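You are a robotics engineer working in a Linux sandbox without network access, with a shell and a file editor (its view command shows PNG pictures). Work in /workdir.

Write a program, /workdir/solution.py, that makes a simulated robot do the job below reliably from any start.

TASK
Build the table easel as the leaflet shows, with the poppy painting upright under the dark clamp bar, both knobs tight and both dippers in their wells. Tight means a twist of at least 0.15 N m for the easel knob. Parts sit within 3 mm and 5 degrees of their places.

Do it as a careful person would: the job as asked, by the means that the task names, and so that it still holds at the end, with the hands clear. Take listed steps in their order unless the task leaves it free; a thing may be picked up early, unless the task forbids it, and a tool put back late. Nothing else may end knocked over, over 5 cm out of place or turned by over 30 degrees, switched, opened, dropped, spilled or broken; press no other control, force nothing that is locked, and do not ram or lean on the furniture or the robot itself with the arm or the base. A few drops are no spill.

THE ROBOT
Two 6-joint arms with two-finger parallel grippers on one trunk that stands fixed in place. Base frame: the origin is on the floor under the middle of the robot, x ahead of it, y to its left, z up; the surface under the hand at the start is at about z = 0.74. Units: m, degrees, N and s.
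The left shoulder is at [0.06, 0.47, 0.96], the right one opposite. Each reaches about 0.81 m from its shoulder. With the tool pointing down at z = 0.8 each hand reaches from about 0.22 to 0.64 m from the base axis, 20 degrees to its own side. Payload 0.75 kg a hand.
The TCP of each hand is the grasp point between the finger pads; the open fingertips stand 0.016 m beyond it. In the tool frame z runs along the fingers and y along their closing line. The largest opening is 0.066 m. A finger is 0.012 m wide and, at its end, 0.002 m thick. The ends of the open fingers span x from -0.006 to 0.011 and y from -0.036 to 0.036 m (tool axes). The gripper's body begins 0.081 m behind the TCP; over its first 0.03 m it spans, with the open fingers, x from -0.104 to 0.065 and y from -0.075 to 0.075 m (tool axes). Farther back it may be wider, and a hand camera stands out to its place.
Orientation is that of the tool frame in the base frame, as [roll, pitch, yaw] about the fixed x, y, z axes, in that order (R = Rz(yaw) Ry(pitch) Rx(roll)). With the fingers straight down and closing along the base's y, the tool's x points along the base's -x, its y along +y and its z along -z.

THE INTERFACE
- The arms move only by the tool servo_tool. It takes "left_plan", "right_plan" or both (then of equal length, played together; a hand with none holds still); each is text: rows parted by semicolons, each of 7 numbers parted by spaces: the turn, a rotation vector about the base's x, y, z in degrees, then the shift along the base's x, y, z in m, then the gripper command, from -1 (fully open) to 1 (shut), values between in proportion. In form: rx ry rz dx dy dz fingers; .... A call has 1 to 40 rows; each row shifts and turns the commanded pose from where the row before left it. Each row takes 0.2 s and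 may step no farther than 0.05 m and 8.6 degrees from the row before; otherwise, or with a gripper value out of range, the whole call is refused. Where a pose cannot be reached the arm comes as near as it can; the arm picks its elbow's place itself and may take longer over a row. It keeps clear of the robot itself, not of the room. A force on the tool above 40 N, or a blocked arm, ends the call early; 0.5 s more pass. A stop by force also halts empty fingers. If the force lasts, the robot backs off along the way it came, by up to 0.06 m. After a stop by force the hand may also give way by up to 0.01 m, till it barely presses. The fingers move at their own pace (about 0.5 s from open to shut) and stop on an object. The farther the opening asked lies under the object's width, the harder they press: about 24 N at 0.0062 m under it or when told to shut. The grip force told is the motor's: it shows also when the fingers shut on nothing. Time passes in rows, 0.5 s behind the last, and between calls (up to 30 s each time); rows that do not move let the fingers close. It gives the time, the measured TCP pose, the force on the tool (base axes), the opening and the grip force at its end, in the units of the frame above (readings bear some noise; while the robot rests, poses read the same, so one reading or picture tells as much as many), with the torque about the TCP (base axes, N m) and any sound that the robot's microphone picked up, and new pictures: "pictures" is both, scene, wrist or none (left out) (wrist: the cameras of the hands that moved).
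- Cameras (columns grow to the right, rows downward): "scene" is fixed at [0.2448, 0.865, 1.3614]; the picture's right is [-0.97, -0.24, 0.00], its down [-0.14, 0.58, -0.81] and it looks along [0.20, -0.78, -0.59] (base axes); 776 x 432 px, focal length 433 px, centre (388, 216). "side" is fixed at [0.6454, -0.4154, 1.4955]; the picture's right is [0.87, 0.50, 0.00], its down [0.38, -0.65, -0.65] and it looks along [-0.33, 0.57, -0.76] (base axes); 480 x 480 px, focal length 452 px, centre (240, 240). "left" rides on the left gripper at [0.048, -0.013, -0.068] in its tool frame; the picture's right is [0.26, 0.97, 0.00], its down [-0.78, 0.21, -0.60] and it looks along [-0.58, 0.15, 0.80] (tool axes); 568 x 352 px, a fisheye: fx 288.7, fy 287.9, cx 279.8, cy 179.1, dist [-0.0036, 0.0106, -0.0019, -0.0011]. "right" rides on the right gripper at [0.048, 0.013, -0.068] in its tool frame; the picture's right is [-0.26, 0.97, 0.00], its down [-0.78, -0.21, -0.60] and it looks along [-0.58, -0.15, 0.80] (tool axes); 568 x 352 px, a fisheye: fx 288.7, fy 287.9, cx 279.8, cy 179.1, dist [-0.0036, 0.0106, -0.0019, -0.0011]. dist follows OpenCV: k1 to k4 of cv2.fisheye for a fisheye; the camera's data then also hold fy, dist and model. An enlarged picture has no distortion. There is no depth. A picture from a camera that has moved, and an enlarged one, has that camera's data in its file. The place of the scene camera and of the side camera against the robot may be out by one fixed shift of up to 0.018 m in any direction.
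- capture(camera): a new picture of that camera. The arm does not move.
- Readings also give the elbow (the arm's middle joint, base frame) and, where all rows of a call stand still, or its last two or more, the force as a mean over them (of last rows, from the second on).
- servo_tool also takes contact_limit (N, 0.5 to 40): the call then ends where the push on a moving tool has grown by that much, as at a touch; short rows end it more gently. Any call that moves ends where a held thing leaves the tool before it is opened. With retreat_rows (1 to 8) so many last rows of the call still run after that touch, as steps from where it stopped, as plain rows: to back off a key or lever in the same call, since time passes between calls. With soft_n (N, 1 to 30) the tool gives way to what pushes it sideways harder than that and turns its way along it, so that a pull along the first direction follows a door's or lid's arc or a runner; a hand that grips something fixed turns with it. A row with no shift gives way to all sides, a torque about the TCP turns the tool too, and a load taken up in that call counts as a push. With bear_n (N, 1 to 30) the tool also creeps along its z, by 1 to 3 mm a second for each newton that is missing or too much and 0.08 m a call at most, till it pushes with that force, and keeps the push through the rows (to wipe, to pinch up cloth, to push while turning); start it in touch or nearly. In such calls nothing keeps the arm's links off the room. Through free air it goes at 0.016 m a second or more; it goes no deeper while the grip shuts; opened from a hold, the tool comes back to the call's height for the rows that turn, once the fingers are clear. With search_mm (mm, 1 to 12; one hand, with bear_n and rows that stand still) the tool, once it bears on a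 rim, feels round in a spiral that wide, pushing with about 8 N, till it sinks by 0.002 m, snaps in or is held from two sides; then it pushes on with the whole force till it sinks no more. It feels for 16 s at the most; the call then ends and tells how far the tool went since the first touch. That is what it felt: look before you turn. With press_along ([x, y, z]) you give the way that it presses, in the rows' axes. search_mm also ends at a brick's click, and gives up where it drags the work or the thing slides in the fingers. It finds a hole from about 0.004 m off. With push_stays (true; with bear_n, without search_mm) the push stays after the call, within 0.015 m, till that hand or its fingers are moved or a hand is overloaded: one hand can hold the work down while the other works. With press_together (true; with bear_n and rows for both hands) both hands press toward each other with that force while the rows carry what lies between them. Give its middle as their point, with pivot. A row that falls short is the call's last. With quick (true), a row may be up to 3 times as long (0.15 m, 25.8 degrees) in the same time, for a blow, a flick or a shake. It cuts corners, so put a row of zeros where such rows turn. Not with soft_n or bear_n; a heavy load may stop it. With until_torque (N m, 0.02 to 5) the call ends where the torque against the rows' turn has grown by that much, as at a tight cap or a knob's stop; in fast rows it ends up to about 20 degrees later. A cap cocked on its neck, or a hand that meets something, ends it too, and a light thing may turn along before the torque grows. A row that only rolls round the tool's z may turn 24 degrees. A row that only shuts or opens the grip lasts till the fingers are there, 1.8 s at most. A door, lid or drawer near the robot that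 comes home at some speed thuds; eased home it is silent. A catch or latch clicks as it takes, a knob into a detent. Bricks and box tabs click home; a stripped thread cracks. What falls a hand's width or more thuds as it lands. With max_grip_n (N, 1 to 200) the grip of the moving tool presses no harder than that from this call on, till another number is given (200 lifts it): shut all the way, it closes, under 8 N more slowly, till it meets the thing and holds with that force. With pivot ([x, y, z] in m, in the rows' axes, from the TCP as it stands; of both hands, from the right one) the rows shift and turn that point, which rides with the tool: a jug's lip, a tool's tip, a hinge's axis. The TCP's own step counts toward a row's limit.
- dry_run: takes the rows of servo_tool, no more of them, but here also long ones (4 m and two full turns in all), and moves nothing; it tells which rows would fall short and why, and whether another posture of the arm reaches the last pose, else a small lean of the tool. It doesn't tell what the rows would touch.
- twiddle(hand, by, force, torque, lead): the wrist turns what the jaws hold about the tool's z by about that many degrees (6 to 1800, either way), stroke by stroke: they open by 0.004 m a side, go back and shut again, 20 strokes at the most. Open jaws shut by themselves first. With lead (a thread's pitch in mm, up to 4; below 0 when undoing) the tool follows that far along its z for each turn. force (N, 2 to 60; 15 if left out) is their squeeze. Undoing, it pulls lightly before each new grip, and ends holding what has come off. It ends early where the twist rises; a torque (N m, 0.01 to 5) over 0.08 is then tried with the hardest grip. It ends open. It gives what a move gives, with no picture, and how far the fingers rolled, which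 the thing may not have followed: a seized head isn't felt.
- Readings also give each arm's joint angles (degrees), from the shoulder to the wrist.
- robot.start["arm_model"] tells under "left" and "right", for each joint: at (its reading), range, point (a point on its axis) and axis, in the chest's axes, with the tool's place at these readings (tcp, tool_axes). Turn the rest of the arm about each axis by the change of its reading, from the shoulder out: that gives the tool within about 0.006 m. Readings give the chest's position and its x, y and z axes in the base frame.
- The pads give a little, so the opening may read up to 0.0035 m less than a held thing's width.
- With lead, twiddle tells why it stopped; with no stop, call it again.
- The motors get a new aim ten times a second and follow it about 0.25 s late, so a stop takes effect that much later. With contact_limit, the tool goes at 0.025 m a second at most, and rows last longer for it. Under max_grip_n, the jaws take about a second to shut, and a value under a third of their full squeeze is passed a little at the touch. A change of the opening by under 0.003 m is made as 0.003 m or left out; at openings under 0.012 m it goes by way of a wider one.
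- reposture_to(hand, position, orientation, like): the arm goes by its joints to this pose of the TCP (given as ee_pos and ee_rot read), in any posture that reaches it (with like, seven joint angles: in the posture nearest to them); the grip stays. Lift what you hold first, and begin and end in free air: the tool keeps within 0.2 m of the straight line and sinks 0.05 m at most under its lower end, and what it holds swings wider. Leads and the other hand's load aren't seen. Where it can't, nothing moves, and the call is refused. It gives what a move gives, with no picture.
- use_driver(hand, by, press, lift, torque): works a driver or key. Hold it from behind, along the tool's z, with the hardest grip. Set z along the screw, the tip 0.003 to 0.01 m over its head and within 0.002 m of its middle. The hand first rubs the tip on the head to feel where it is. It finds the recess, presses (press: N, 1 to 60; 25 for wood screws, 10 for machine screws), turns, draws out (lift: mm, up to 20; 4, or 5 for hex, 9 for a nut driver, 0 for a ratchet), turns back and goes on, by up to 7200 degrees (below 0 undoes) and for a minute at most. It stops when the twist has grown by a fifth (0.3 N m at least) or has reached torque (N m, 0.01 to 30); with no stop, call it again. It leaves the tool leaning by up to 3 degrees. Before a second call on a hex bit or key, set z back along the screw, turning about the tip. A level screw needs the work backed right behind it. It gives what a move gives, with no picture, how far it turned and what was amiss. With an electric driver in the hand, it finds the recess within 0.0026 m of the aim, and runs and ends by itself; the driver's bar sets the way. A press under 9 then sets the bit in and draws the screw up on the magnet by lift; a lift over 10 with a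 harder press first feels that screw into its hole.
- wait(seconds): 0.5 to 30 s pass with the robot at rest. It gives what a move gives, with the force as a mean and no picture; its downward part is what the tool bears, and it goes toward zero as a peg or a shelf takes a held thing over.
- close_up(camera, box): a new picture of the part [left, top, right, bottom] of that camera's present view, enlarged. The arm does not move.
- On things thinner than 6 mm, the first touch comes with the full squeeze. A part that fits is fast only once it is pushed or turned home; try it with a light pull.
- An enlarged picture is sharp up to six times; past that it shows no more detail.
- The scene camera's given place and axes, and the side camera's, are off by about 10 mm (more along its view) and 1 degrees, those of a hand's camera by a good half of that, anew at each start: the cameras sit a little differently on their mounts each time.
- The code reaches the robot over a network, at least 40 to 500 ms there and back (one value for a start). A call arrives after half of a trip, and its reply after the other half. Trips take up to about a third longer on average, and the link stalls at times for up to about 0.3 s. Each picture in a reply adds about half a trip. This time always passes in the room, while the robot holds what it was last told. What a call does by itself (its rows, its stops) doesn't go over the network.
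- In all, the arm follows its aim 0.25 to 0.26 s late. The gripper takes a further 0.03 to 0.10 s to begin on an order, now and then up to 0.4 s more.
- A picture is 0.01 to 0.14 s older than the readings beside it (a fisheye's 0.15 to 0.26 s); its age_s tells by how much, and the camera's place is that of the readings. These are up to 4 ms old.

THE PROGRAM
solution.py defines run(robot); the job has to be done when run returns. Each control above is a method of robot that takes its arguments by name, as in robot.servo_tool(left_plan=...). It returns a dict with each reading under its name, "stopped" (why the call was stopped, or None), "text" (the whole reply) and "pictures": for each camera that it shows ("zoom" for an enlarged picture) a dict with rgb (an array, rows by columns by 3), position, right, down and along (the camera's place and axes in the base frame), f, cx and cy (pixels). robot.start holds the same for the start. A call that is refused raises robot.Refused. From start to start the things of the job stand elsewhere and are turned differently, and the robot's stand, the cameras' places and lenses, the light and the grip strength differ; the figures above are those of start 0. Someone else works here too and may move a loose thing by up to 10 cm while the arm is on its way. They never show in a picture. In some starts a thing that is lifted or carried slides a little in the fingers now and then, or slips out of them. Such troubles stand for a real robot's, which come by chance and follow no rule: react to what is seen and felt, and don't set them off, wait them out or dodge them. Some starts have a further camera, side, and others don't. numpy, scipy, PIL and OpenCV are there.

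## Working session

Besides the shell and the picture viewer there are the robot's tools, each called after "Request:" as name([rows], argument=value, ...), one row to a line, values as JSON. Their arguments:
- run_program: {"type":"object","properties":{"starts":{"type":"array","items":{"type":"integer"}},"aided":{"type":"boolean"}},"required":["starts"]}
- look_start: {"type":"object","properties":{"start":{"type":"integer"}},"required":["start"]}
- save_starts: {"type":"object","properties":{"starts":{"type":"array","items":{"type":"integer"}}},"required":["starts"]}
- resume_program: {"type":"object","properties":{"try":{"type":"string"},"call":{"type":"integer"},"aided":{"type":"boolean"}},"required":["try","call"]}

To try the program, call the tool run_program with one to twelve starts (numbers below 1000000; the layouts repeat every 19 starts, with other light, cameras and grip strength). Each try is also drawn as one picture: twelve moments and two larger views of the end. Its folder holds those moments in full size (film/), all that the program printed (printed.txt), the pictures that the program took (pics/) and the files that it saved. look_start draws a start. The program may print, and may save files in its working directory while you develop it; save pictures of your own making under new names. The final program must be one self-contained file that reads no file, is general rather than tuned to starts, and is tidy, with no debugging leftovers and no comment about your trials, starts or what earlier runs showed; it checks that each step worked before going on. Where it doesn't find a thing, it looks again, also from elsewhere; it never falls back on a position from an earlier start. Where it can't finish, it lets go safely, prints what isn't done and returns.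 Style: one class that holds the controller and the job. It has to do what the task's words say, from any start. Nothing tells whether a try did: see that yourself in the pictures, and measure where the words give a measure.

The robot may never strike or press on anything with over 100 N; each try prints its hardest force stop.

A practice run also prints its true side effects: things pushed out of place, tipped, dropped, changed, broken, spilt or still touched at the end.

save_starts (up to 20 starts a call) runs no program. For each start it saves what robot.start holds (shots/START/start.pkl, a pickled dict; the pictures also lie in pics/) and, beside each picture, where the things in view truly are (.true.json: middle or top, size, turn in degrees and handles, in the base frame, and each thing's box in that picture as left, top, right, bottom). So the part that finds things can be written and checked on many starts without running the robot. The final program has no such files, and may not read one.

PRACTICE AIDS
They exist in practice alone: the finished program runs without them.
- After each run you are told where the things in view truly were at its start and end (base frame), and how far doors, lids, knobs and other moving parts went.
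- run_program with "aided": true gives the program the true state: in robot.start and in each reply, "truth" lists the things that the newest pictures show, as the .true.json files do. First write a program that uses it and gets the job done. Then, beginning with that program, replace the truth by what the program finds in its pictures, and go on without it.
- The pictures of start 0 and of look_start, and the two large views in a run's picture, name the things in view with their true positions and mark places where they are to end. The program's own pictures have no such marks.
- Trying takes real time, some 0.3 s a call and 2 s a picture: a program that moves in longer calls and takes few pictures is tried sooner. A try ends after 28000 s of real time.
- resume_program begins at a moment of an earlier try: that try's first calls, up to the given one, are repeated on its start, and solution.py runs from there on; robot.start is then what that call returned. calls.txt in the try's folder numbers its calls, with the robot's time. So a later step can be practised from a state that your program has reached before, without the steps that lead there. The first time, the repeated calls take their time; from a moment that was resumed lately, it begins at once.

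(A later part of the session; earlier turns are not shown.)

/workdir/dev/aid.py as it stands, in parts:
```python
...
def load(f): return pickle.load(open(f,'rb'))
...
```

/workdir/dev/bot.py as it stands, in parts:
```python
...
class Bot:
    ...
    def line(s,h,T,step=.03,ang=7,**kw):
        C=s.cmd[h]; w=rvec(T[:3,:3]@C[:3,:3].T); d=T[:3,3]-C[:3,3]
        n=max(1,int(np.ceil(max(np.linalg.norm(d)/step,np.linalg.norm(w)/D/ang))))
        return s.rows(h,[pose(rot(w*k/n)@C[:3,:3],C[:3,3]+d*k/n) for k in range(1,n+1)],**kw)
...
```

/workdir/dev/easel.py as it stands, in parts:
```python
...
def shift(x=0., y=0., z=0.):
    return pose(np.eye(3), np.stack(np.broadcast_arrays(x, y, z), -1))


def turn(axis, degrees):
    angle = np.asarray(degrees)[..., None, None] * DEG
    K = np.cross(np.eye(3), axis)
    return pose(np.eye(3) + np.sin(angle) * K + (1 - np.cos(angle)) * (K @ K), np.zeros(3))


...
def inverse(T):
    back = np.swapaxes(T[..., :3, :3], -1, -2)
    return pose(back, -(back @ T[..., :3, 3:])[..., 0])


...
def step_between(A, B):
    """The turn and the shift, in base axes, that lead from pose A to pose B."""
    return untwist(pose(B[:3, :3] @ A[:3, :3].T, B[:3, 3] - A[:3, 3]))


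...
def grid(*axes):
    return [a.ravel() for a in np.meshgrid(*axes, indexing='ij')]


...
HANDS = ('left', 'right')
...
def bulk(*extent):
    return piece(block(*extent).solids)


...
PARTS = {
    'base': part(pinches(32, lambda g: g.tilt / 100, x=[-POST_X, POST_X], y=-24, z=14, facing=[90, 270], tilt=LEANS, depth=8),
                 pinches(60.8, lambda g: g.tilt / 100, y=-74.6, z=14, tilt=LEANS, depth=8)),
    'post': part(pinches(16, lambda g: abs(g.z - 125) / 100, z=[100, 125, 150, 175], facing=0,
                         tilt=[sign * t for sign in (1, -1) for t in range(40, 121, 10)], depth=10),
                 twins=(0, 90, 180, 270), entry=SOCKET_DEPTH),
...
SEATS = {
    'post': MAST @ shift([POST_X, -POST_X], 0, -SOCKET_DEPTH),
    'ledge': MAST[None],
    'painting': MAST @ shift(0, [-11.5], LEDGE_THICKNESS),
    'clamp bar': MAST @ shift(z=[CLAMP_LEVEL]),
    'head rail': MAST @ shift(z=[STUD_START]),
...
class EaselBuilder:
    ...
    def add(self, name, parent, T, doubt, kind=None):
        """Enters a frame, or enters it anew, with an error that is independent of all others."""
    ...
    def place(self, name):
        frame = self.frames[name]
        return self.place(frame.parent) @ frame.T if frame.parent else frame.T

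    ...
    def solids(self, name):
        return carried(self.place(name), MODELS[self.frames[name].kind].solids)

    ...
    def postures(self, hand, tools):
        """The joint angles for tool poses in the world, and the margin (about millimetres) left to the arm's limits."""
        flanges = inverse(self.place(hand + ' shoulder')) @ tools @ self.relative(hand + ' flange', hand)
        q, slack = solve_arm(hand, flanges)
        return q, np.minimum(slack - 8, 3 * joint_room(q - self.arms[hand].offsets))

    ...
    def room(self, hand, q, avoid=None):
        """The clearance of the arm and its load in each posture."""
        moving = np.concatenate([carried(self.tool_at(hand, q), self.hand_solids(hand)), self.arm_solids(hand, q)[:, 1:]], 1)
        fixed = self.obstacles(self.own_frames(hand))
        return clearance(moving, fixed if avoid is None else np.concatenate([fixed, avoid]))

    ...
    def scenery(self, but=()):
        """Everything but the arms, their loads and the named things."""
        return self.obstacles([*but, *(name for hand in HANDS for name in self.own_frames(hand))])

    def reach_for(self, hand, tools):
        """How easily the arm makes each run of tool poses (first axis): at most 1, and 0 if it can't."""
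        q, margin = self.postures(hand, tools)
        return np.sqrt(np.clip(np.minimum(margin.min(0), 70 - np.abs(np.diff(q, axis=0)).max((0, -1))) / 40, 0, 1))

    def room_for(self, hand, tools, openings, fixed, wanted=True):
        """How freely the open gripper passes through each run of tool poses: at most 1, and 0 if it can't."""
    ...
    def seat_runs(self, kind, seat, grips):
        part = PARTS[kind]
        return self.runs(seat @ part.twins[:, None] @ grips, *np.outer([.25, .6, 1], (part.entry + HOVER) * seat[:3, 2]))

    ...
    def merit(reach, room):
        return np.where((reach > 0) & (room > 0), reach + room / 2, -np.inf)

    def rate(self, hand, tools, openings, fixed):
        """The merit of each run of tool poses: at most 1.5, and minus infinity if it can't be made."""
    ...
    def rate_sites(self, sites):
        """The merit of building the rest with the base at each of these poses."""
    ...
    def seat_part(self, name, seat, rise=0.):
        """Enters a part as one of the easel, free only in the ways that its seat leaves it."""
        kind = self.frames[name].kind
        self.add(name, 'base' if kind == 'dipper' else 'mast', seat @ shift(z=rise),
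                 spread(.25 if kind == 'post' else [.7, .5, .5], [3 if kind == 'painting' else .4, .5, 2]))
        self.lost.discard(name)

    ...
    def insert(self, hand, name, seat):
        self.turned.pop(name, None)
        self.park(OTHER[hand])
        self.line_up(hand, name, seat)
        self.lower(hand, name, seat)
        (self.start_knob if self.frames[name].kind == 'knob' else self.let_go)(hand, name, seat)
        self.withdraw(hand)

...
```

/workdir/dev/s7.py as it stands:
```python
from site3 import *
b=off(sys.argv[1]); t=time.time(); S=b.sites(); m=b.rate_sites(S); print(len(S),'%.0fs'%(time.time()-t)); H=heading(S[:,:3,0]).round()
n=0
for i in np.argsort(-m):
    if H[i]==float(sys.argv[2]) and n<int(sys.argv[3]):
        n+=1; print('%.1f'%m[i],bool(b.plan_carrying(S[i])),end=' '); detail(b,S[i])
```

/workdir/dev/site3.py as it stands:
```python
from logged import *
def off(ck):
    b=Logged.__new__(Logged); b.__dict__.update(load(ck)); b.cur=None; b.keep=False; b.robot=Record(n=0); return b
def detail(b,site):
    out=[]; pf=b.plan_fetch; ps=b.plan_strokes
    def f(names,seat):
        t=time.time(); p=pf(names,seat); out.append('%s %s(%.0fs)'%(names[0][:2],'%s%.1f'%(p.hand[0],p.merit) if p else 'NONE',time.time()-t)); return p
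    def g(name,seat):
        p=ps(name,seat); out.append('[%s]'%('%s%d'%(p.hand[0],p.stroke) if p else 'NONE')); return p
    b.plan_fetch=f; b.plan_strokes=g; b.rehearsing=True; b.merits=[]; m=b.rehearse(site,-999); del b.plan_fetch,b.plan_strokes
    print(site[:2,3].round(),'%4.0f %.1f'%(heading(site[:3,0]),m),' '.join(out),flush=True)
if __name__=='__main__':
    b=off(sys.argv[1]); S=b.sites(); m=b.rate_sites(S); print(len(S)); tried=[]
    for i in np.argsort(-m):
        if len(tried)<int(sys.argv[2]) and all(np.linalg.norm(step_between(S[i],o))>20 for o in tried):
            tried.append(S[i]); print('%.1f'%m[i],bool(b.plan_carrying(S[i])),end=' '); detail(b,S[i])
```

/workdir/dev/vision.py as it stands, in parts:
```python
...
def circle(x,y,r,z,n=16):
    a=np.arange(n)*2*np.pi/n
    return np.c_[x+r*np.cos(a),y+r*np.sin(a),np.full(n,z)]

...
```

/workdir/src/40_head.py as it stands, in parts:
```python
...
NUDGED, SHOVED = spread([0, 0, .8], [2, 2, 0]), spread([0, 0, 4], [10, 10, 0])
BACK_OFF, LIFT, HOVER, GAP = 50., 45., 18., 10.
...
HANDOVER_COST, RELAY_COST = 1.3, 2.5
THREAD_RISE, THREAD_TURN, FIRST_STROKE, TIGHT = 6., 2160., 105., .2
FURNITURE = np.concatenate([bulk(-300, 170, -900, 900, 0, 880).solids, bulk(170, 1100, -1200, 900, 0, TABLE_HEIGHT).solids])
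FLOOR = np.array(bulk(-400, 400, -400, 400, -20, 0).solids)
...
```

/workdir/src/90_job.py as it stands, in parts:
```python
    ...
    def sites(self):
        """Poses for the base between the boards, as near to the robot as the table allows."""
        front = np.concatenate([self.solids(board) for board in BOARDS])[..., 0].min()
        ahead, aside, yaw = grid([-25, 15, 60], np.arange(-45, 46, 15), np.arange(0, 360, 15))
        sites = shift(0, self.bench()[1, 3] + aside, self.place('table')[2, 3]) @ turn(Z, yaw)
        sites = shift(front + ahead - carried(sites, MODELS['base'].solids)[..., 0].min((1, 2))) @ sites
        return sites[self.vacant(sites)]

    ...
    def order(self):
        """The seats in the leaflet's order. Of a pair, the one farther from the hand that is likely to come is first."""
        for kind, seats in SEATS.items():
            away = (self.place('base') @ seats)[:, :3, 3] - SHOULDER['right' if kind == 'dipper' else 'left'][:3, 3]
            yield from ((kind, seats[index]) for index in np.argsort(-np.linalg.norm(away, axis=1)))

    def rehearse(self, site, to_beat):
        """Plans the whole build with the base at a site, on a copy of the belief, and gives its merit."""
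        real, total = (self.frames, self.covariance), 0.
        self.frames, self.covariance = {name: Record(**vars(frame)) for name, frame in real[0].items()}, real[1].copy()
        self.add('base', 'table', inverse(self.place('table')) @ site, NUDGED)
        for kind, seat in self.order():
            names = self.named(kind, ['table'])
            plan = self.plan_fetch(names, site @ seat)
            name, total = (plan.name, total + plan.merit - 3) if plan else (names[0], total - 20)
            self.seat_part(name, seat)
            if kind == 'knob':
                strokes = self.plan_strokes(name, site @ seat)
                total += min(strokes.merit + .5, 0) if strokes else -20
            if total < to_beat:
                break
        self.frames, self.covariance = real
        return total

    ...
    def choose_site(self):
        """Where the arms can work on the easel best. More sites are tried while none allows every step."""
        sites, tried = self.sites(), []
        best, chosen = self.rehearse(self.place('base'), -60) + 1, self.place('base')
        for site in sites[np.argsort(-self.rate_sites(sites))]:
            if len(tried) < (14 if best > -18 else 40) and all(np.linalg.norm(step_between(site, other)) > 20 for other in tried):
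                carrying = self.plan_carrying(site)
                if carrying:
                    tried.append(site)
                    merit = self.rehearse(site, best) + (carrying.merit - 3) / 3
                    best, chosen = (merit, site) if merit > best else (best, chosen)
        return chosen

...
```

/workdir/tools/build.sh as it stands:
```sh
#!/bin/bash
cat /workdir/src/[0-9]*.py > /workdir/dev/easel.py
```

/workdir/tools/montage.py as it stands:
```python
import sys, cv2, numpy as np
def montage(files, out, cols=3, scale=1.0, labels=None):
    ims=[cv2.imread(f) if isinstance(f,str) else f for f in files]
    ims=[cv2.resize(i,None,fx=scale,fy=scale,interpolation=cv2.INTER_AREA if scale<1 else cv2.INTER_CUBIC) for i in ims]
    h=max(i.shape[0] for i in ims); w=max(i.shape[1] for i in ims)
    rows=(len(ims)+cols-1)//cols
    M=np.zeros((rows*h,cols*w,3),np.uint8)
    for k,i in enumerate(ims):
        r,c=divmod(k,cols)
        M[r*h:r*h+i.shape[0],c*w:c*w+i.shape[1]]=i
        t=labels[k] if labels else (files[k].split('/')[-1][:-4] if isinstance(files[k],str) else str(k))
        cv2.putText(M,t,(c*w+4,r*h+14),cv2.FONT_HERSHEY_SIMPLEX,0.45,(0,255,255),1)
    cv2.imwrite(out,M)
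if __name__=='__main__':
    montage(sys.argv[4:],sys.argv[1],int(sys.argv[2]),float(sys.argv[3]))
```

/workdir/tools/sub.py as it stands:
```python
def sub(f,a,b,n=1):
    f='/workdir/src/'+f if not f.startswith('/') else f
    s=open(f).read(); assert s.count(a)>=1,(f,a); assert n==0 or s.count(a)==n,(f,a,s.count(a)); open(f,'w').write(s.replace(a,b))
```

```bash
cd /workdir; python3 - <<'E'
import sys; sys.path.insert(0,'tools')
from sub import sub
sub('40_head.py',"6., 2160., 105., .2","6., 2160., 60., .2")
sub('90_job.py',"grid([-25, 15, 60], np.arange(-45, 46, 15), np.arange(0, 360, 15))","grid([-28, -5, 20, 45, 70], np.arange(-48, 49, 12), np.arange(0, 360, 15))")
E
tools/build.sh; cat > dev/s8.py <<'E'
from site3 import *
b=off(sys.argv[1]); x,y,a=map(float,sys.argv[2:5]); site=shift(x,y,b.place('table')[2,3])@turn(Z,a)
b.add('base','table',inverse(b.place('table'))@site,NUDGED)
for (kind,seat),n in zip(b.order(),('post 1','post 2')): b.seat_part(n,seat)
part=PARTS['ledge']; tools=b.seat_runs('ledge',site@SEATS['ledge'][0],part.poses)
for hand in HANDS:
    reach=b.reach_for(hand,tools)[0]; room=b.room_for(hand,tools,part.widths+GAP,b.scenery(['ledge']))[0]
    own=b.room_for(hand,tools,part.widths+GAP,np.concatenate([b.solids(n) for n in ('base','post 1','post 2')]))[0]
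    r=b.rate(hand,tools,part.widths+GAP,b.scenery(['ledge']))[0]
    for g in np.flatnonzero(own>0):
        q,m=b.postures(hand,tools[:,0,g]); print(hand,g,part.poses[g][:3,3].round(),part.poses[g][:3,2].round(2),part.poses[g][:3,0].round(1),'reach %.2f room %.2f own %.2f rate %.2f'%(reach[g],room[g],own[g],r[g]),m.round(),q[2].round(),q[-1].round()) if m.min()>-40 else 0
E
python3 dev/s8.py runs/028_start25/ck_s4.pk 428 13 0
```

```text
left 0 [-110.   -7.    9.] [ 0.87 -0.   -0.5 ] [0.5 0.  0.9] reach 0.77 room 0.00 own 0.80 rate -inf [24. 32. 40. 41. 43. 44.] [ 78.  43.  97. -82.  57. -36.] [ 77.  11.  97. -65.  65. -71.]
left 1 [-110.   -7.   11.] [ 0.77 -0.   -0.64] [0.6 0.  0.8] reach 0.92 room 0.00 own 0.80 rate -inf [34. 41. 49. 50. 51. 53.] [ 75.  38.  98. -73.  48. -46.] [ 74.   9.  93. -52.  63. -83.]
left 2 [-109.   -7.   12.] [ 0.64 -0.   -0.77] [0.8 0.  0.6] reach 1.00 room 0.00 own 0.75 rate -inf [47. 53. 58. 60. 62. 64.] [ 72.  35.  97. -59.  41. -60.] [ 70.   9.  89. -38.  64. -94.]
left 24 [-106.   -7.   15.] [ 0.77  0.   -0.64] [-0.6  0.  -0.8] reach 0.94 room 0.00 own 0.80 rate -inf [36. 43. 50. 51. 53. 55.] [ 75.  38.  98. -72.  48. 134.] [ 73.   9.  92. -52.  63.  96.]
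left 25 [-107.   -7.   15.] [ 0.87  0.   -0.5 ] [-0.5  0.  -0.9] reach 0.79 room 0.00 own 0.80 rate -inf [25. 33. 41. 42. 44. 45.] [ 78.  42.  97. -82.  57. 143.] [ 76.  10.  96. -65.  65. 108.]
left 26 [-100.   -7.    9.] [ 0.87 -0.   -0.5 ] [0.5 0.  0.9] reach 0.83 room 0.00 own 0.75 rate -inf [28. 36. 44. 45. 47. 48.] [ 77.  43.  97. -82.  56. -36.] [ 75.  11.  97. -65.  64. -72.]
left 27 [-100.   -7.   11.] [ 0.77 -0.   -0.64] [0.6 0.  0.8] reach 0.98 room 0.00 own 0.75 rate -inf [38. 45. 52. 53. 55. 57.] [ 74.  39.  97. -73.  48. -46.] [ 72.  10.  93. -52.  62. -84.]
left 28 [-99.  -7.  12.] [ 0.64 -0.   -0.77] [0.8 0.  0.6] reach 1.00 room 0.00 own 0.75 rate -inf [51. 57. 62. 64. 66. 68.] [ 71.  36.  96. -59.  41. -61.] [ 69.  10.  88. -38.  63. -96.]
left 50 [-96.  -7.  15.] [ 0.77  0.   -0.64] [-0.6  0.  -0.8] reach 1.00 room 0.00 own 0.75 rate -inf [40. 47. 54. 55. 57. 59.] [ 74.  38.  97. -73.  47. 133.] [ 72.  10.  92. -51.  63.  95.]
left 51 [-97.  -7.  15.] [ 0.87  0.   -0.5 ] [-0.5  0.  -0.9] reach 0.85 room 0.00 own 0.75 rate -inf [29. 37. 45. 46. 48. 50.] [ 76.  42.  97. -82.  56. 143.] [ 75.  11.  96. -65.  64. 107.]
right 0 [-110.   -7.    9.] [ 0.87 -0.   -0.5 ] [0.5 0.  0.9] reach 0.50 room 0.00 own 0.80 rate -inf [14. 21. 28. 28. 27. 10.] [ 80.  53.  74. -68.  69. -69.] [  81.   46.   39.  -60.   89. -107.]
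right 1 [-110.   -7.   11.] [ 0.77 -0.   -0.64] [0.6 0.  0.8] reach 0.00 room 0.00 own 0.80 rate -inf [ 22.  28.  35.  34.  33. -26.] [ 78.  51.  72. -57.  67. -78.] [  79.   57.   11.  -52.  101. -121.]
right 2 [-109.   -7.   12.] [ 0.64 -0.   -0.77] [0.8 0.  0.6] reach 0.00 room 0.00 own 0.75 rate -inf [ 32.  37.  42.  42.  20. -27.] [ 75.  50.  68. -45.  67. -88.] [  76.   55.   11.  -43.  106. -122.]
right 24 [-106.   -7.   15.] [ 0.77  0.   -0.64] [-0.6  0.  -0.8] reach 0.00 room 0.00 own 0.80 rate -inf [ 23.  29.  36.  35.  33. -26.] [ 78.  51.  71. -56.  68. 101.] [ 79.  57.  11. -52. 101.  58.]
right 25 [-107.   -7.   15.] [ 0.87  0.   -0.5 ] [-0.5  0.  -0.9] reach 0.39 room 0.00 own 0.80 rate -inf [15. 22. 29. 29. 28.  6.] [ 80.  53.  74. -68.  70. 110.] [ 81.  47.  36. -60.  90.  71.]
right 26 [-100.   -7.    9.] [ 0.87 -0.   -0.5 ] [0.5 0.  0.9] reach 0.46 room 0.00 own 0.75 rate -inf [17. 24. 32. 31. 30.  8.] [ 79.  53.  74. -68.  69. -70.] [  80.   46.   38.  -60.   89. -108.]
right 27 [-100.   -7.   11.] [ 0.77 -0.   -0.64] [0.6 0.  0.8] reach 0.00 room 0.00 own 0.75 rate -inf [ 25.  32.  38.  37.  34. -26.] [ 77.  51.  71. -57.  67. -79.] [  78.   57.   11.  -52.  100. -122.]
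right 28 [-99.  -7.  12.] [ 0.64 -0.   -0.77] [0.8 0.  0.6] reach 0.00 room 0.00 own 0.75 rate -inf [ 35.  40.  45.  45.  18. -29.] [ 74.  50.  67. -45.  67. -89.] [  76.   55.   11.  -43.  105. -123.]
right 50 [-96.  -7.  15.] [ 0.77  0.   -0.64] [-0.6  0.  -0.8] reach 0.00 room 0.00 own 0.75 rate -inf [ 26.  33.  39.  38.  31. -26.] [ 77.  51.  70. -57.  67. 100.] [ 78.  57.  11. -52. 100.  58.]
right 51 [-97.  -7.  15.] [ 0.87  0.   -0.5 ] [-0.5  0.  -0.9] reach 0.33 room 0.00 own 0.75 rate -inf [18. 25. 33. 32. 31.  4.] [ 79.  53.  73. -68.  69. 109.] [ 80.  48.  35. -60.  90.  70.]
```

View /workdir/start0/pics/000_scene.png

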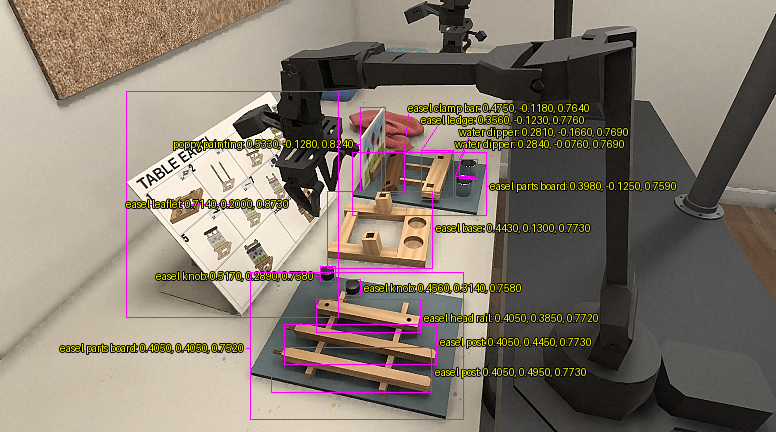

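```bash
cd /workdir; ls runs/027_start11 | head -5; ls runs/027_start11/film | head -20; ls runs/027_start11/*.png runs/*.png 2>/dev/null | head; grep -n "keep_out" src/*.py
```

```text
calls.txt
ck_s0.pk
ck_s1.pk
ck_s10.pk
ck_s11.pk
00_0s.png
01_35s.png
02_134s.png
03_189s.png
04_300s.png
05_418s.png
06_638s.png
07_876s.png
08_1086s.png
09_1274s.png
10_1575s.png
11_1795s.png
runs/027_start11/film.png
src/40_head.py:34:        self.keep_out, self.areas, self.site = FURNITURE, None, None
src/60_motion.py:25:        return np.concatenate([self.all_solids(but), self.keep_out])
src/67_survey.py:85:        self.keep_out = np.r_[FURNITURE, LOW_AIR]
src/67_survey.py:100:        self.keep_out = np.concatenate([FURNITURE, behind, *beside])
```

```bash
cd /workdir; (timeout 500 python3 dev/s7.py runs/028_start25/ck_s4.pk 0 10 > /tmp/s25.txt 2>&1 &) ; timeout 500 python3 dev/s7.py runs/028_start35/ck_s4.pk 0 6 > /tmp/s35.txt 2>&1; sleep 30; cat /tmp/s25.txt /tmp/s35.txt
```

```text
103 3s
9.4 True [385.  25.]    0 -27.2 po l2.9(0s) po l2.8(0s) le NONE(0s) pa r1.5(1s) cl r1.0(2s) he l2.9(0s) kn l1.9(0s) [l105] kn l2.0(0s) [l210] di r3.0(0s) di r3.0(0s)
9.4 True [385.  13.]    0 -27.2 po l2.9(0s) po l2.8(0s) le NONE(0s) pa r1.5(1s) cl r1.0(5s) he l2.9(0s) kn l1.9(0s) [l120] kn l2.0(0s) [l210] di r2.9(0s) di r2.9(0s)
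9.3 True [408.  25.]    0 -27.5 po l2.9(0s) po l2.9(0s) le NONE(0s) pa r1.5(1s) cl r1.0(2s) he l2.9(0s) kn l1.9(0s) [l105] kn l2.0(0s) [l210] di r2.9(0s) di r3.0(0s)
9.2 True [408.  13.]    0 -27.6 po l2.9(0s) po l2.8(0s) le NONE(0s) pa r1.5(1s) cl r1.0(5s) he l2.9(0s) kn l1.8(0s) [l120] kn l2.0(0s) [l210] di r2.9(0s) di r2.9(0s)
9.1 True [433.  25.]    0 -10.0 po l2.9(0s) po l2.8(0s) le r0.9(1s) pa r1.5(1s) cl r1.0(2s) he l2.9(0s) kn l1.8(0s) [l105] kn l2.0(0s) [l210] di r2.9(0s) di r3.0(0s)
9.0 True [433.  13.]    0 -9.7 po l2.9(0s) po l2.8(0s) le r0.9(1s) pa r1.5(1s) cl r1.0(5s) he l2.9(0s) kn l1.8(0s) [l105] kn l2.3(0s) [l210] di r2.8(0s) di r2.9(0s)
8.7 True [458.  25.]    0 -10.3 po l2.9(0s) po l2.9(0s) le r1.0(1s) pa r1.5(1s) cl r1.0(2s) he l2.9(0s) kn l1.6(0s) [l90] kn l2.0(0s) [l210] di r2.8(0s) di r2.9(0s)
8.7 True [458.  13.]    0 -10.3 po l2.9(0s) po l2.9(0s) le r1.0(1s) pa r1.5(1s) cl r1.1(2s) he l2.9(0s) kn l1.5(0s) [l75] kn l2.3(0s) [l210] di r2.8(0s) di r3.0(0s)
8.2 True [483.  25.]    0 -11.1 po l2.9(0s) po l2.8(0s) le r1.0(1s) pa r1.4(1s) cl r1.0(2s) he l2.9(0s) kn l1.4(0s) [l75] kn l1.9(0s) [l210] di r2.7(0s) di r2.9(0s)
8.0 False [483.  13.]    0 -12.4 po l2.9(0s) po l2.8(0s) le r1.0(1s) pa r1.3(1s) cl r0.9(2s) he l2.8(0s) kn l1.3(0s) [l60] kn l1.9(0s) [l135] di r2.8(0s) di r2.9(0s)
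202 4s
8.0 True [456. -26.]    0 -13.4 po l2.7(0s) po l2.7(0s) le r1.0(2s) pa r-0.0(1s) cl r1.4(2s) he l2.9(0s) kn l1.4(0s) [l75] kn l1.4(0s) [l135] di r2.9(0s) di r3.0(0s)
7.9 True [456. -50.]    0 -15.4 po l2.6(0s) po l2.7(0s) le r1.0(2s) pa r-0.0(1s) cl r0.6(0s) he l2.8(0s) kn l1.3(0s) [l75] kn l1.4(0s) [l135] di r3.0(0s) di r2.9(0s)
7.7 True [456. -38.]    0 -13.8 po l2.7(0s) po l2.7(0s) le r1.0(3s) pa r-0.0(1s) cl r1.5(2s) he l2.8(0s) kn l1.2(0s) [l75] kn l1.4(0s) [l135] di r2.9(0s) di r2.9(0s)
7.6 True [456. -62.]    0 -15.4 po l2.4(0s) po l2.8(0s) le r1.0(3s) pa r-0.0(1s) cl r0.9(0s) he l2.9(0s) kn l1.2(0s) [l75] kn l1.3(0s) [l105] di r3.0(0s) di r2.9(0s)
7.4 True [479. -26.]    0 -14.6 po l2.6(0s) po l2.7(0s) le r1.0(2s) pa r-0.0(1s) cl r1.4(2s) he l2.9(0s) kn l1.2(0s) [l75] kn l1.4(0s) [l120] di r2.8(0s) di r3.0(0s)
7.2 True [479. -38.]    0 -14.8 po l2.6(0s) po l2.7(0s) le r1.0(2s) pa r-0.0(1s) cl r1.4(2s) he l2.9(0s) kn l1.3(0s) [l75] kn l1.3(0s) [l135] di r2.9(0s) di r2.9(0s)
```

```bash
cd /workdir; cat > dev/cart.py <<'E'
import json,numpy as np,cv2,sys
def cam(f):
    c=json.load(open(f+'.json')) if not f.endswith('png') else json.load(open(f[:-4]+'.json')); return c
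for name in ('scene','side'):
    import pickle
    s=pickle.load(open('shots/%s/start.pkl'%sys.argv[1],'rb')); c=s['pictures'][name]; im=cv2.resize(c['rgb'][...,::-1],None,fx=1.5,fy=1.5)
    im=np.clip(255*(im/255.)**.6,0,255).astype(np.uint8)
    def pr(P):
        d=np.array(P)/1000-c['position']; return (int(1.5*(c['f']*d@c['right']/(d@c['along'])+c['cx'])),int(1.5*(c['f']*d@c['down']/(d@c['along'])+c['cy'])))
    for z,col in ((800,(0,255,0)),(880,(0,0,255))):
        cv2.line(im,pr([170,-600,z]),pr([170,550,z]),col,1)
        cv2.line(im,pr([170,-600,z]),pr([-200,-600,z]),col,1)
        P=[pr([60+100*np.cos(a),470+100*np.sin(a),z]) for a in np.linspace(0,6.28,30)]
        cv2.polylines(im,[np.array(P)],True,col)
    cv2.imwrite('view/cart_%s.png'%name,im)
E
ls shots | tr '\n' ' '; python3 dev/cart.py 16
```

```text
0 1 10 11 12 13 14 15 16 17 18 2 3 4 5 6 7 8 9 
```

View /workdir/view/cart_scene.png

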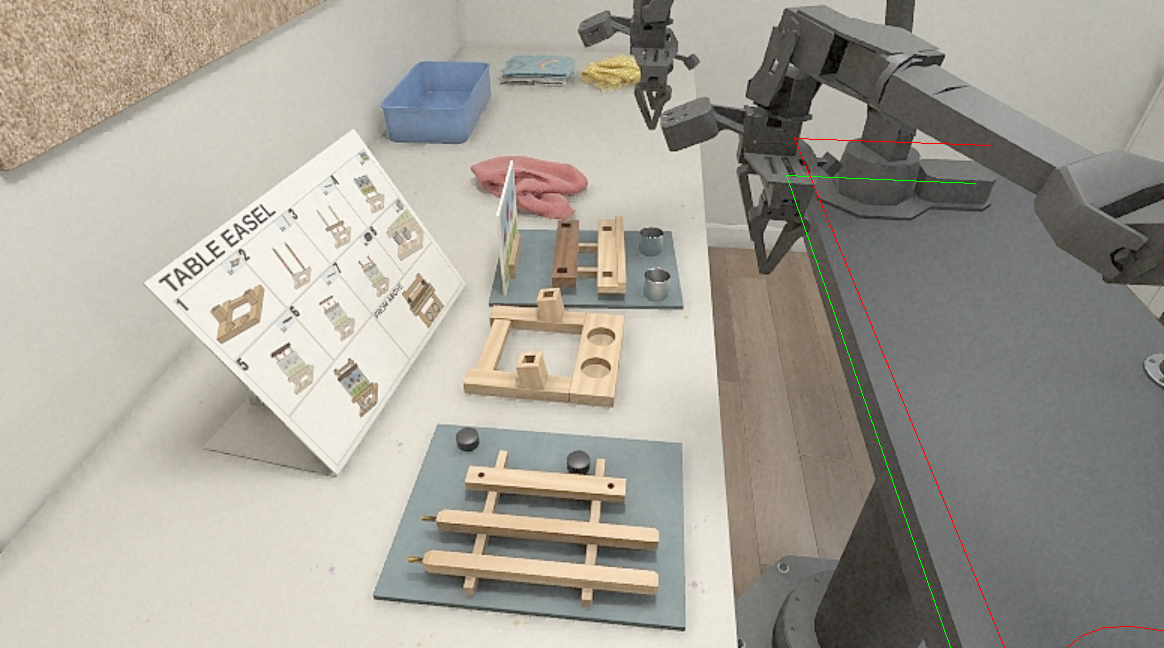

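```bash
cd /workdir; cat > dev/cart.py <<'E'
import json,numpy as np,cv2,sys,pickle
ims=[]
for k in range(19):
    s=pickle.load(open('shots/%s/start.pkl'%k,'rb'))
    print(k,{n:np.round(c['position'],2).tolist() for n,c in s['pictures'].items() if n in('scene','side')})
x,z=float(sys.argv[1]),float(sys.argv[2])
for k,name in [a.split(':') for a in sys.argv[3:]]:
    s=pickle.load(open('shots/%s/start.pkl'%k,'rb')); c=s['pictures'][name]; im=c['rgb'][...,::-1]
    im=np.clip(255*(im/255.)**.55,0,255).astype(np.uint8).copy()
    def pr(P):
        d=np.array(P)/1000-c['position']; return (int((c['f']*d@c['right']/(d@c['along'])+c['cx'])),int((c['f']*d@c['down']/(d@c['along'])+c['cy'])))
    for y in range(-600,601,40): cv2.circle(im,pr([x,y,z]),1,(0,0,255),-1)
    for y in (470,-470):
        for a in np.linspace(0,6.28,24): cv2.circle(im,pr([60+100*np.cos(a),y+100*np.sin(a),z]),1,(0,255,0),-1)
    cv2.imwrite('view/cart_%s%s.png'%(k,name),im)
E
python3 dev/cart.py 165 833 16:scene 0:scene 3:scene 9:scene 5:scene 12:scene; python3 tools/montage.py view/cart.png 2 1 view/cart_{16,0,3,9,5,12}scene.png
```

```text
0 {'scene': [0.24, 0.86, 1.36], 'side': [0.65, -0.42, 1.5]}
1 {'scene': [-0.16, 1.33, 1.82], 'side': [0.24, -0.41, 1.54]}
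2 {'scene': [0.89, -0.6, 1.82], 'side': [0.38, 1.05, 1.7]}
3 {'scene': [0.46, 0.16, 1.77], 'side': [0.39, -0.69, 1.34]}
4 {'scene': [0.17, 0.45, 1.58], 'side': [0.75, -0.47, 1.58]}
5 {'scene': [0.24, -0.61, 1.44], 'side': [0.85, 0.57, 1.44]}
6 {'scene': [0.71, -0.53, 1.53], 'side': [0.18, 0.53, 1.53]}
7 {'scene': [0.44, 0.18, 1.76], 'side': [0.2, -0.73, 1.36]}
8 {'scene': [0.76, 0.47, 1.56], 'side': [-0.06, 1.09, 2.11]}
9 {'scene': [0.19, -0.84, 1.62], 'side': [-0.44, 1.67, 2.0]}
10 {'scene': [0.85, -0.64, 1.37], 'side': [-0.41, 0.87, 2.0]}
11 {'scene': [0.72, 0.54, 1.53], 'side': [0.03, -0.96, 2.07]}
12 {'scene': [0.7, 0.3, 1.6], 'side': [-0.02, -0.94, 2.2]}
13 {'scene': [0.33, 0.3, 1.72], 'side': [0.95, -0.78, 1.69]}
14 {'scene': [0.49, 0.79, 1.33], 'side': [-0.22, 1.74, 1.93]}
15 {'scene': [0.1, -1.34, 1.75], 'side': [0.32, -0.49, 1.62]}
16 {'scene': [0.46, 0.66, 1.37], 'side': [0.77, -0.63, 1.47]}
17 {'scene': [0.17, -0.71, 1.86], 'side': [0.83, 0.36, 1.59]}
18 {'scene': [-0.55, 1.27, 1.71], 'side': [0.84, 0.57, 1.5]}
```

View /workdir/view/cart.png

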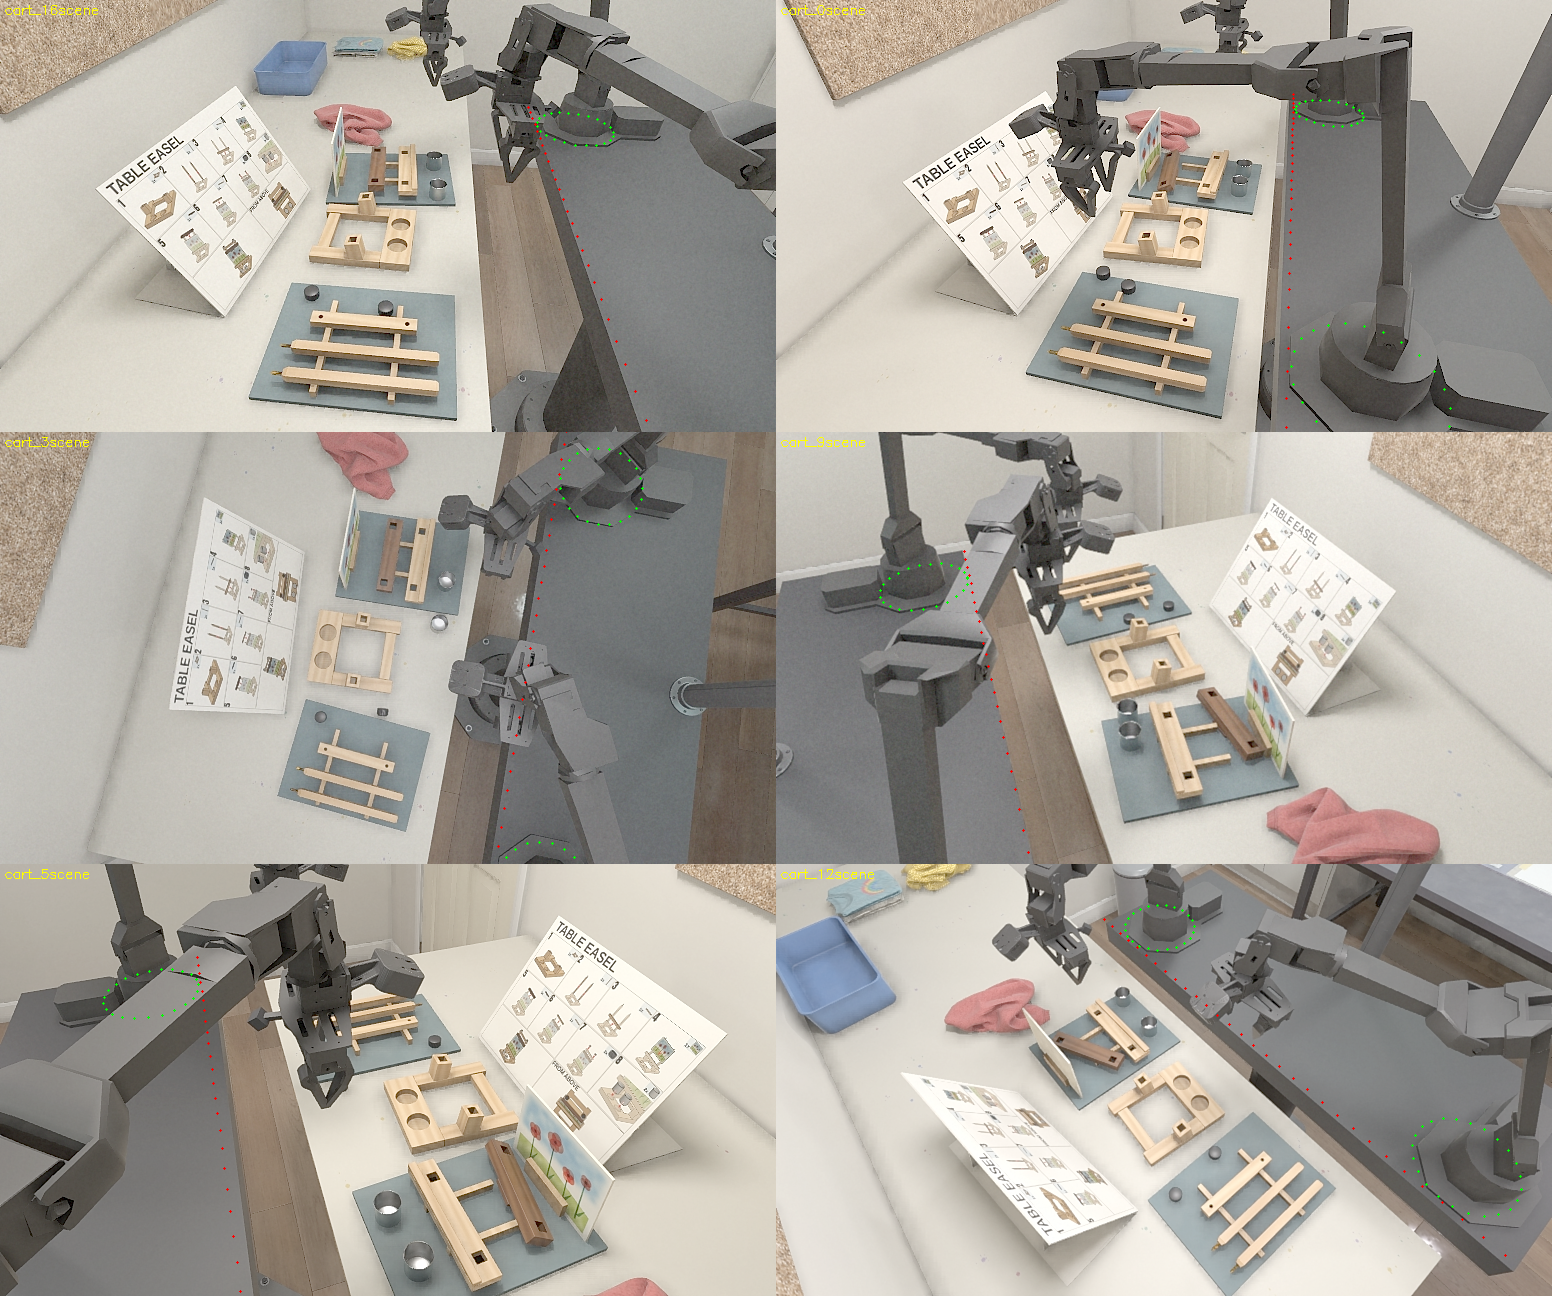

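```bash
cd /workdir; python3 - <<'E'
import sys; sys.path.insert(0,'tools')
from sub import sub
sub('40_head.py',"bulk(-300, 170, -900, 900, 0, 880).solids","bulk(-300, 172, -900, 900, 0, 858).solids")
sub('90_job.py','''        """Plans the whole build with the base at a site, on a copy of the belief, and gives its merit."""
        real, total = (self.frames, self.covariance), 0.
        self.frames, self.covariance = {name: Record(**vars(frame)) for name, frame in real[0].items()}, real[1].copy()
''','''        """Plans the whole build with the base at a site, on a copy of the belief and with room to spare, and gives its merit."""
        real, total = (self.frames, self.covariance, self.keep_out), 0.
        self.frames, self.covariance = {name: Record(**vars(frame)) for name, frame in real[0].items()}, real[1].copy()
        self.keep_out = np.r_[self.keep_out, FURNITURE[:1] + [6, 0, 16]]
''')
sub('90_job.py',"self.frames, self.covariance = real\n","self.frames, self.covariance, self.keep_out = real\n")
sub('90_job.py','''        for site in sites[np.argsort(-self.rate_sites(sites))]:
            if len(tried) < (14 if best > -18 else 40) and all(np.linalg.norm(step_between(site, other)) > 20 for other in tried):
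''','''        for spacing, site in product((20, 5), sites[np.argsort(-self.rate_sites(sites))]):
            wanted = 14 if best > -18 else 600 / spacing
            if len(tried) < wanted and all(np.linalg.norm(step_between(site, other)) > spacing for other in tried):
''')
E
tools/build.sh; cat tools/build.sh tools/brief.sh; cat dev/aid.py | head -70
```

```text
#!/bin/bash
cat /workdir/src/[0-9]*.py > /workdir/dev/easel.py
#!/bin/bash
# brief.sh RUN start... : condensed log
r=$1; shift
for k in "$@"; do echo "--- $k"; grep -E "${P:-STEP|pick|lowered|seated|etback|!!|handover|set down|search|strokes|Error|DONE|refit|site|no travel|refused}" /workdir/runs/${r}_start$k/printed.txt | sed -E "s/'//g; s/ +/ /g; s/\(the readings.*//" | cut -c1-${W:-150} | uniq | head -n ${N:-60}; done
import pickle,sys,time,os,glob
os.environ.setdefault('OMP_NUM_THREADS','1'); os.environ.setdefault('OPENBLAS_NUM_THREADS','1')
from easel import *
np.set_printoptions(suppress=True,precision=2,linewidth=200)
cv2.setNumThreads(1)
def load(f): return pickle.load(open(f,'rb'))
def truth_poses(truth):
    out={};n={}
    for t in truth:
        m=t['name']
        if 'centre' not in t or 'size' not in t: continue
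        c=np.array(t['centre'])*1000; fl=lambda z,*o: shift(c[0],c[1],z)@turn(Z,t.get('yaw',0))@shift(*o)
        if 'base' in m: k,T='base',fl(740)
        elif 'board' in m: k,T=('right board' if t['size'][2]>.03 else 'left board'),fl(740)
        elif 'post' in m: k,T='post',fl(c[2])@turn(X,-90)@shift(z=-130)
        elif 'head' in m: k,T='head rail',fl(c[2]-7)
        elif 'ledge' in m: k,T='ledge',fl(c[2]-11,0,7,0)
        elif 'clamp' in m: k,T='clamp bar',fl(c[2])@turn(X,-t['tilt'])@shift(0,4,-6.3)
        elif 'knob' in m: k,T='knob',fl(c[2]-9)
        elif 'dipper' in m: k,T='dipper',fl(c[2]-20)
        elif 'poppy' in m: k,T='painting',fl(c[2]-75)
        else: continue
        n[k]=n.get(k,0)+1
        out[k+(' %d'%n[k] if k in('post','knob','dipper') else '')]=(k,T)
    return out
def seed_truth(b,truth,noise=0):
    for name,(k,T) in truth_poses(truth).items():
        d=spread([0,0,2],[5,5,0]) if 'board' in k or k=='base' else spread([2,1,1],[4,.3,4],(0,0,130)) [[1,0,2,3,4,5]][:,[1,0,2,3,4,5]]*0+spread([.2,1.5,.3],[4,.3,4],(0,0,130)) if k=='post' else spread([6 if k=='clamp bar' else .5,.3,2],[4,4,.4+2*(k=='clamp bar')])
        if noise: T=T@twist(b.random.multivariate_normal(np.zeros(6),d)*noise)
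        b.add(name,'table',inverse(b.place('table'))@T,d,k)
def draw(b,v,names,scale=1.):
    im=cv2.resize(cv2.cvtColor(v.picture['rgb'],cv2.COLOR_RGB2BGR),None,fx=scale,fy=scale,interpolation=cv2.INTER_CUBIC)
    for n in names:
        l=b.outline_in(v,n)
        if not len(l.uv): continue
        off,st=edges_across(v.tones,l,4); hit=(st*np.exp(-.5*(off/np.maximum(.25*l.scale,.8)[:,None])**2)).max(1)>.2
        for u,h in zip(l.uv,hit): cv2.circle(im,tuple(int(x) for x in (u*scale-.5)*16),20,(0,220,0) if h else (0,0,255),-1,cv2.LINE_AA,4)
    return im
sys.path.insert(0,'/workdir/tools')
from montage import montage
COL=[(255,0,0),(0,160,0),(0,0,255),(200,0,200),(0,160,200),(0,0,0)]
def plot(series,xl,yl,w=250,h=220,title='',gx=1,gy=.5,lines=False):
    im=np.full((h,w,3),255,np.uint8); f=lambda x,y:(int((x-xl[0])/(xl[1]-xl[0])*w),int(h-(y-yl[0])/(yl[1]-yl[0])*h))
    for x in np.arange(np.ceil(xl[0]/gx),xl[1]/gx)*gx: cv2.line(im,f(x,yl[0]),f(x,yl[1]),(220,)*3 if x else (150,)*3)
    for y in np.arange(np.ceil(yl[0]/gy),yl[1]/gy)*gy: cv2.line(im,f(xl[0],y),f(xl[1],y),(220,)*3 if y else (150,)*3)
    for k,(xs,ys) in enumerate(series):
        p=[f(x,y) for x,y in zip(xs,ys)]
        for a in p: cv2.circle(im,a,2,COL[k%6],-1)
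        if lines and p: cv2.polylines(im,[np.array(p)],False,COL[k%6])
    cv2.putText(im,title,(3,12),0,.4,(0,0,0)); cv2.rectangle(im,(0,0),(w-1,h-1),(0,0,0)); return im
class Counter:
    def __init__(s,robot,n=0): s.r=robot; s.n=n; s.start=robot.start; s.Refused=robot.Refused
    def __getattr__(s,k):
        f=getattr(s.r,k)
        def g(**kw):
            r=f(**kw); s.n+=1
            odd=[l for l in r['text'].split('\n') if (':' not in l[:22] and 'joints allow' not in l and 'hardest press' not in l or 'as far as' in l or 'sound' in l or 'hear' in l) and k in('servo_tool','wait')]
            if r.get('stopped') or 'as far as' in r['text'] or 'leant' in r['text'] or any(w in r['text'] for w in('thud','crack','click','sound')): print('  !! call',s.n,k,r.get('stopped'),[l for l in odd if l!=r.get('stopped')])
            return r
        return g
class Debug(EaselBuilder):
    keep=True
    def __init__(s,robot,ckpt=None):
        if ckpt:
            s.__dict__.update(load(ckpt)); s.robot=Counter(robot,s.calls); s.note(robot.start)
            for a in s.arms.values(): a.marks=getattr(a,'marks',None)
        else: super().__init__(Counter(robot))
        s.cur=None
    def checkpoint(s,tag):
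        s.flush(); s.calls=s.robot.n; d={k:v for k,v in s.__dict__.items() if k not in('robot','reply','cur','record')}
```

Request:
run_program(starts=[35])

```text
start 35: the program ran to its end; ended at 916 s after 494 calls; force stops 0; side effects: none; picture: runs/029_start35/film.png
truly, at the start (base frame, m): easel base middle [0.593, -0.058, 0.773], turned -91.0 degrees; easel post middle [0.556, 0.304, 0.773], turned -90.0 degrees; water dipper middle [0.439, -0.225, 0.769], turned -46.0 degrees; easel post middle [0.557, 0.254, 0.773], turned -90.0 degrees; water dipper middle [0.451, -0.361, 0.769], turned -85.0 degrees; easel ledge middle [0.52, -0.31, 0.776], turned -85.0 degrees; poppy painting middle [0.697, -0.294, 0.824], turned -85.0 degrees; easel clamp bar middle [0.598, -0.303, 0.771], turned -85.0 degrees; easel head rail middle [0.557, 0.194, 0.772], turned 0.0 degrees; easel knob middle [0.524, 0.149, 0.758], turned 75.0 degrees; easel knob middle [0.667, 0.127, 0.758], turned -90.0 degrees; easel parts board middle [0.562, -0.306, 0.759], turned -85.0 degrees; easel parts board middle [0.557, 0.214, 0.752], turned -90.0 degrees
truly, at the end (base frame, m): easel base middle [0.456, -0.022, 0.773], turned 1.0 degrees; easel post middle [0.531, 0.009, 0.896], turned -89.0 degrees; water dipper middle [0.46, -0.208, 0.769], turned -52.0 degrees; easel post middle [0.381, 0.008, 0.896], turned -179.0 degrees; water dipper middle [0.463, -0.347, 0.769], turned -90.0 degrees; easel ledge middle [0.457, -0.014, 0.815], turned 0.0 degrees; poppy painting middle [0.503, -0.42, 0.773], turned -82.0 degrees; easel clamp bar middle [0.611, -0.3, 0.771], turned -89.0 degrees; easel head rail middle [0.557, 0.194, 0.772], turned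 0.0 degrees; easel knob middle [0.524, 0.149, 0.758], turned 75.0 degrees; easel knob middle [0.667, 0.127, 0.758], turned -90.0 degrees
-4.5   4.8] 10.1 marks None
[294]   load meas [-19.6   0.2   1.5   3.8  -2.6  23.7] blur 3.4 5.0
[301]   load lostmeas [-19.6   0.2   1.5   3.8  -2.6  23.7] blur 10.8 3.1
[308]   load meas [-19.6   0.2   1.5   3.8  -2.6  23.7] blur 15.0 3.1
[308] handover right [-98.  -0. 124.] [ 0.5   0.   -0.87]
[315]   load meas [-19.6   0.2   1.5   3.8  -2.6  23.7] blur 18.2 2.8
Setback: the painting is not where it was seen
[332]    unregistered scene 332
[338]    unregistered side 338
[338] search ['right board', 'clamp bar', 'dipper 1', 'dipper 2']
[338]    found right board 0.68  [ 574. -304.  760.] up [0. 0. 1.] yaw -90 6
[338]    found clamp bar 0.70  [ 610. -305.  771.] up [0. 0. 1.] yaw -90 6
[338]    found dipper 1 0.69  [ 459. -213.  768.] up [0. 0. 1.] yaw 49 6
[338]    found dipper 2 0.72  [ 461. -351.  768.] up [0. 0. 1.] yaw 86 6
[366] searched; lost {'dipper 2'}
[366] handover right [-98.  -0. 124.] [ 0.5   0.   -0.87]
[373]   load meas [-19.6   0.3   1.5   3.7  -2.6  23.8] blur 73.1 2.8
Setback: the painting is not where it was seen
[404] search ['dipper 2']
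[404]    found dipper 2 0.72  [ 461. -350.  768.] up [0. 0. 1.] yaw -121 6
[420] searched; lost set()
[420] handover right [-98.  -0. 124.] [ 0.5   0.   -0.87]
[427]   load meas [-19.8   4.7 -16.3  19.4  -7.2  24.1] blur 12.1 2.8
Setback: the painting is not where it was seen
[450] search []
[450] searched; lost set()
[450] handover right [-98.  -0.  99.] [ 0.5   0.   -0.87]
[458]   load lostmeas [-19.8   4.7 -16.3  19.4  -7.2  24.1] blur 14.0 2.8
Setback: the painting is not where it was seen
== s9 call 474 t=868 cpu=202
NOT DONE fitting the painting
[475] set down [ 493. -295.  775.] -36
[483]   load meas [-19.8   4.7 -16.3  19.4  -7.2  24.1] blur 17.6 2.8
Setback: the painting does not stand where it was put
```

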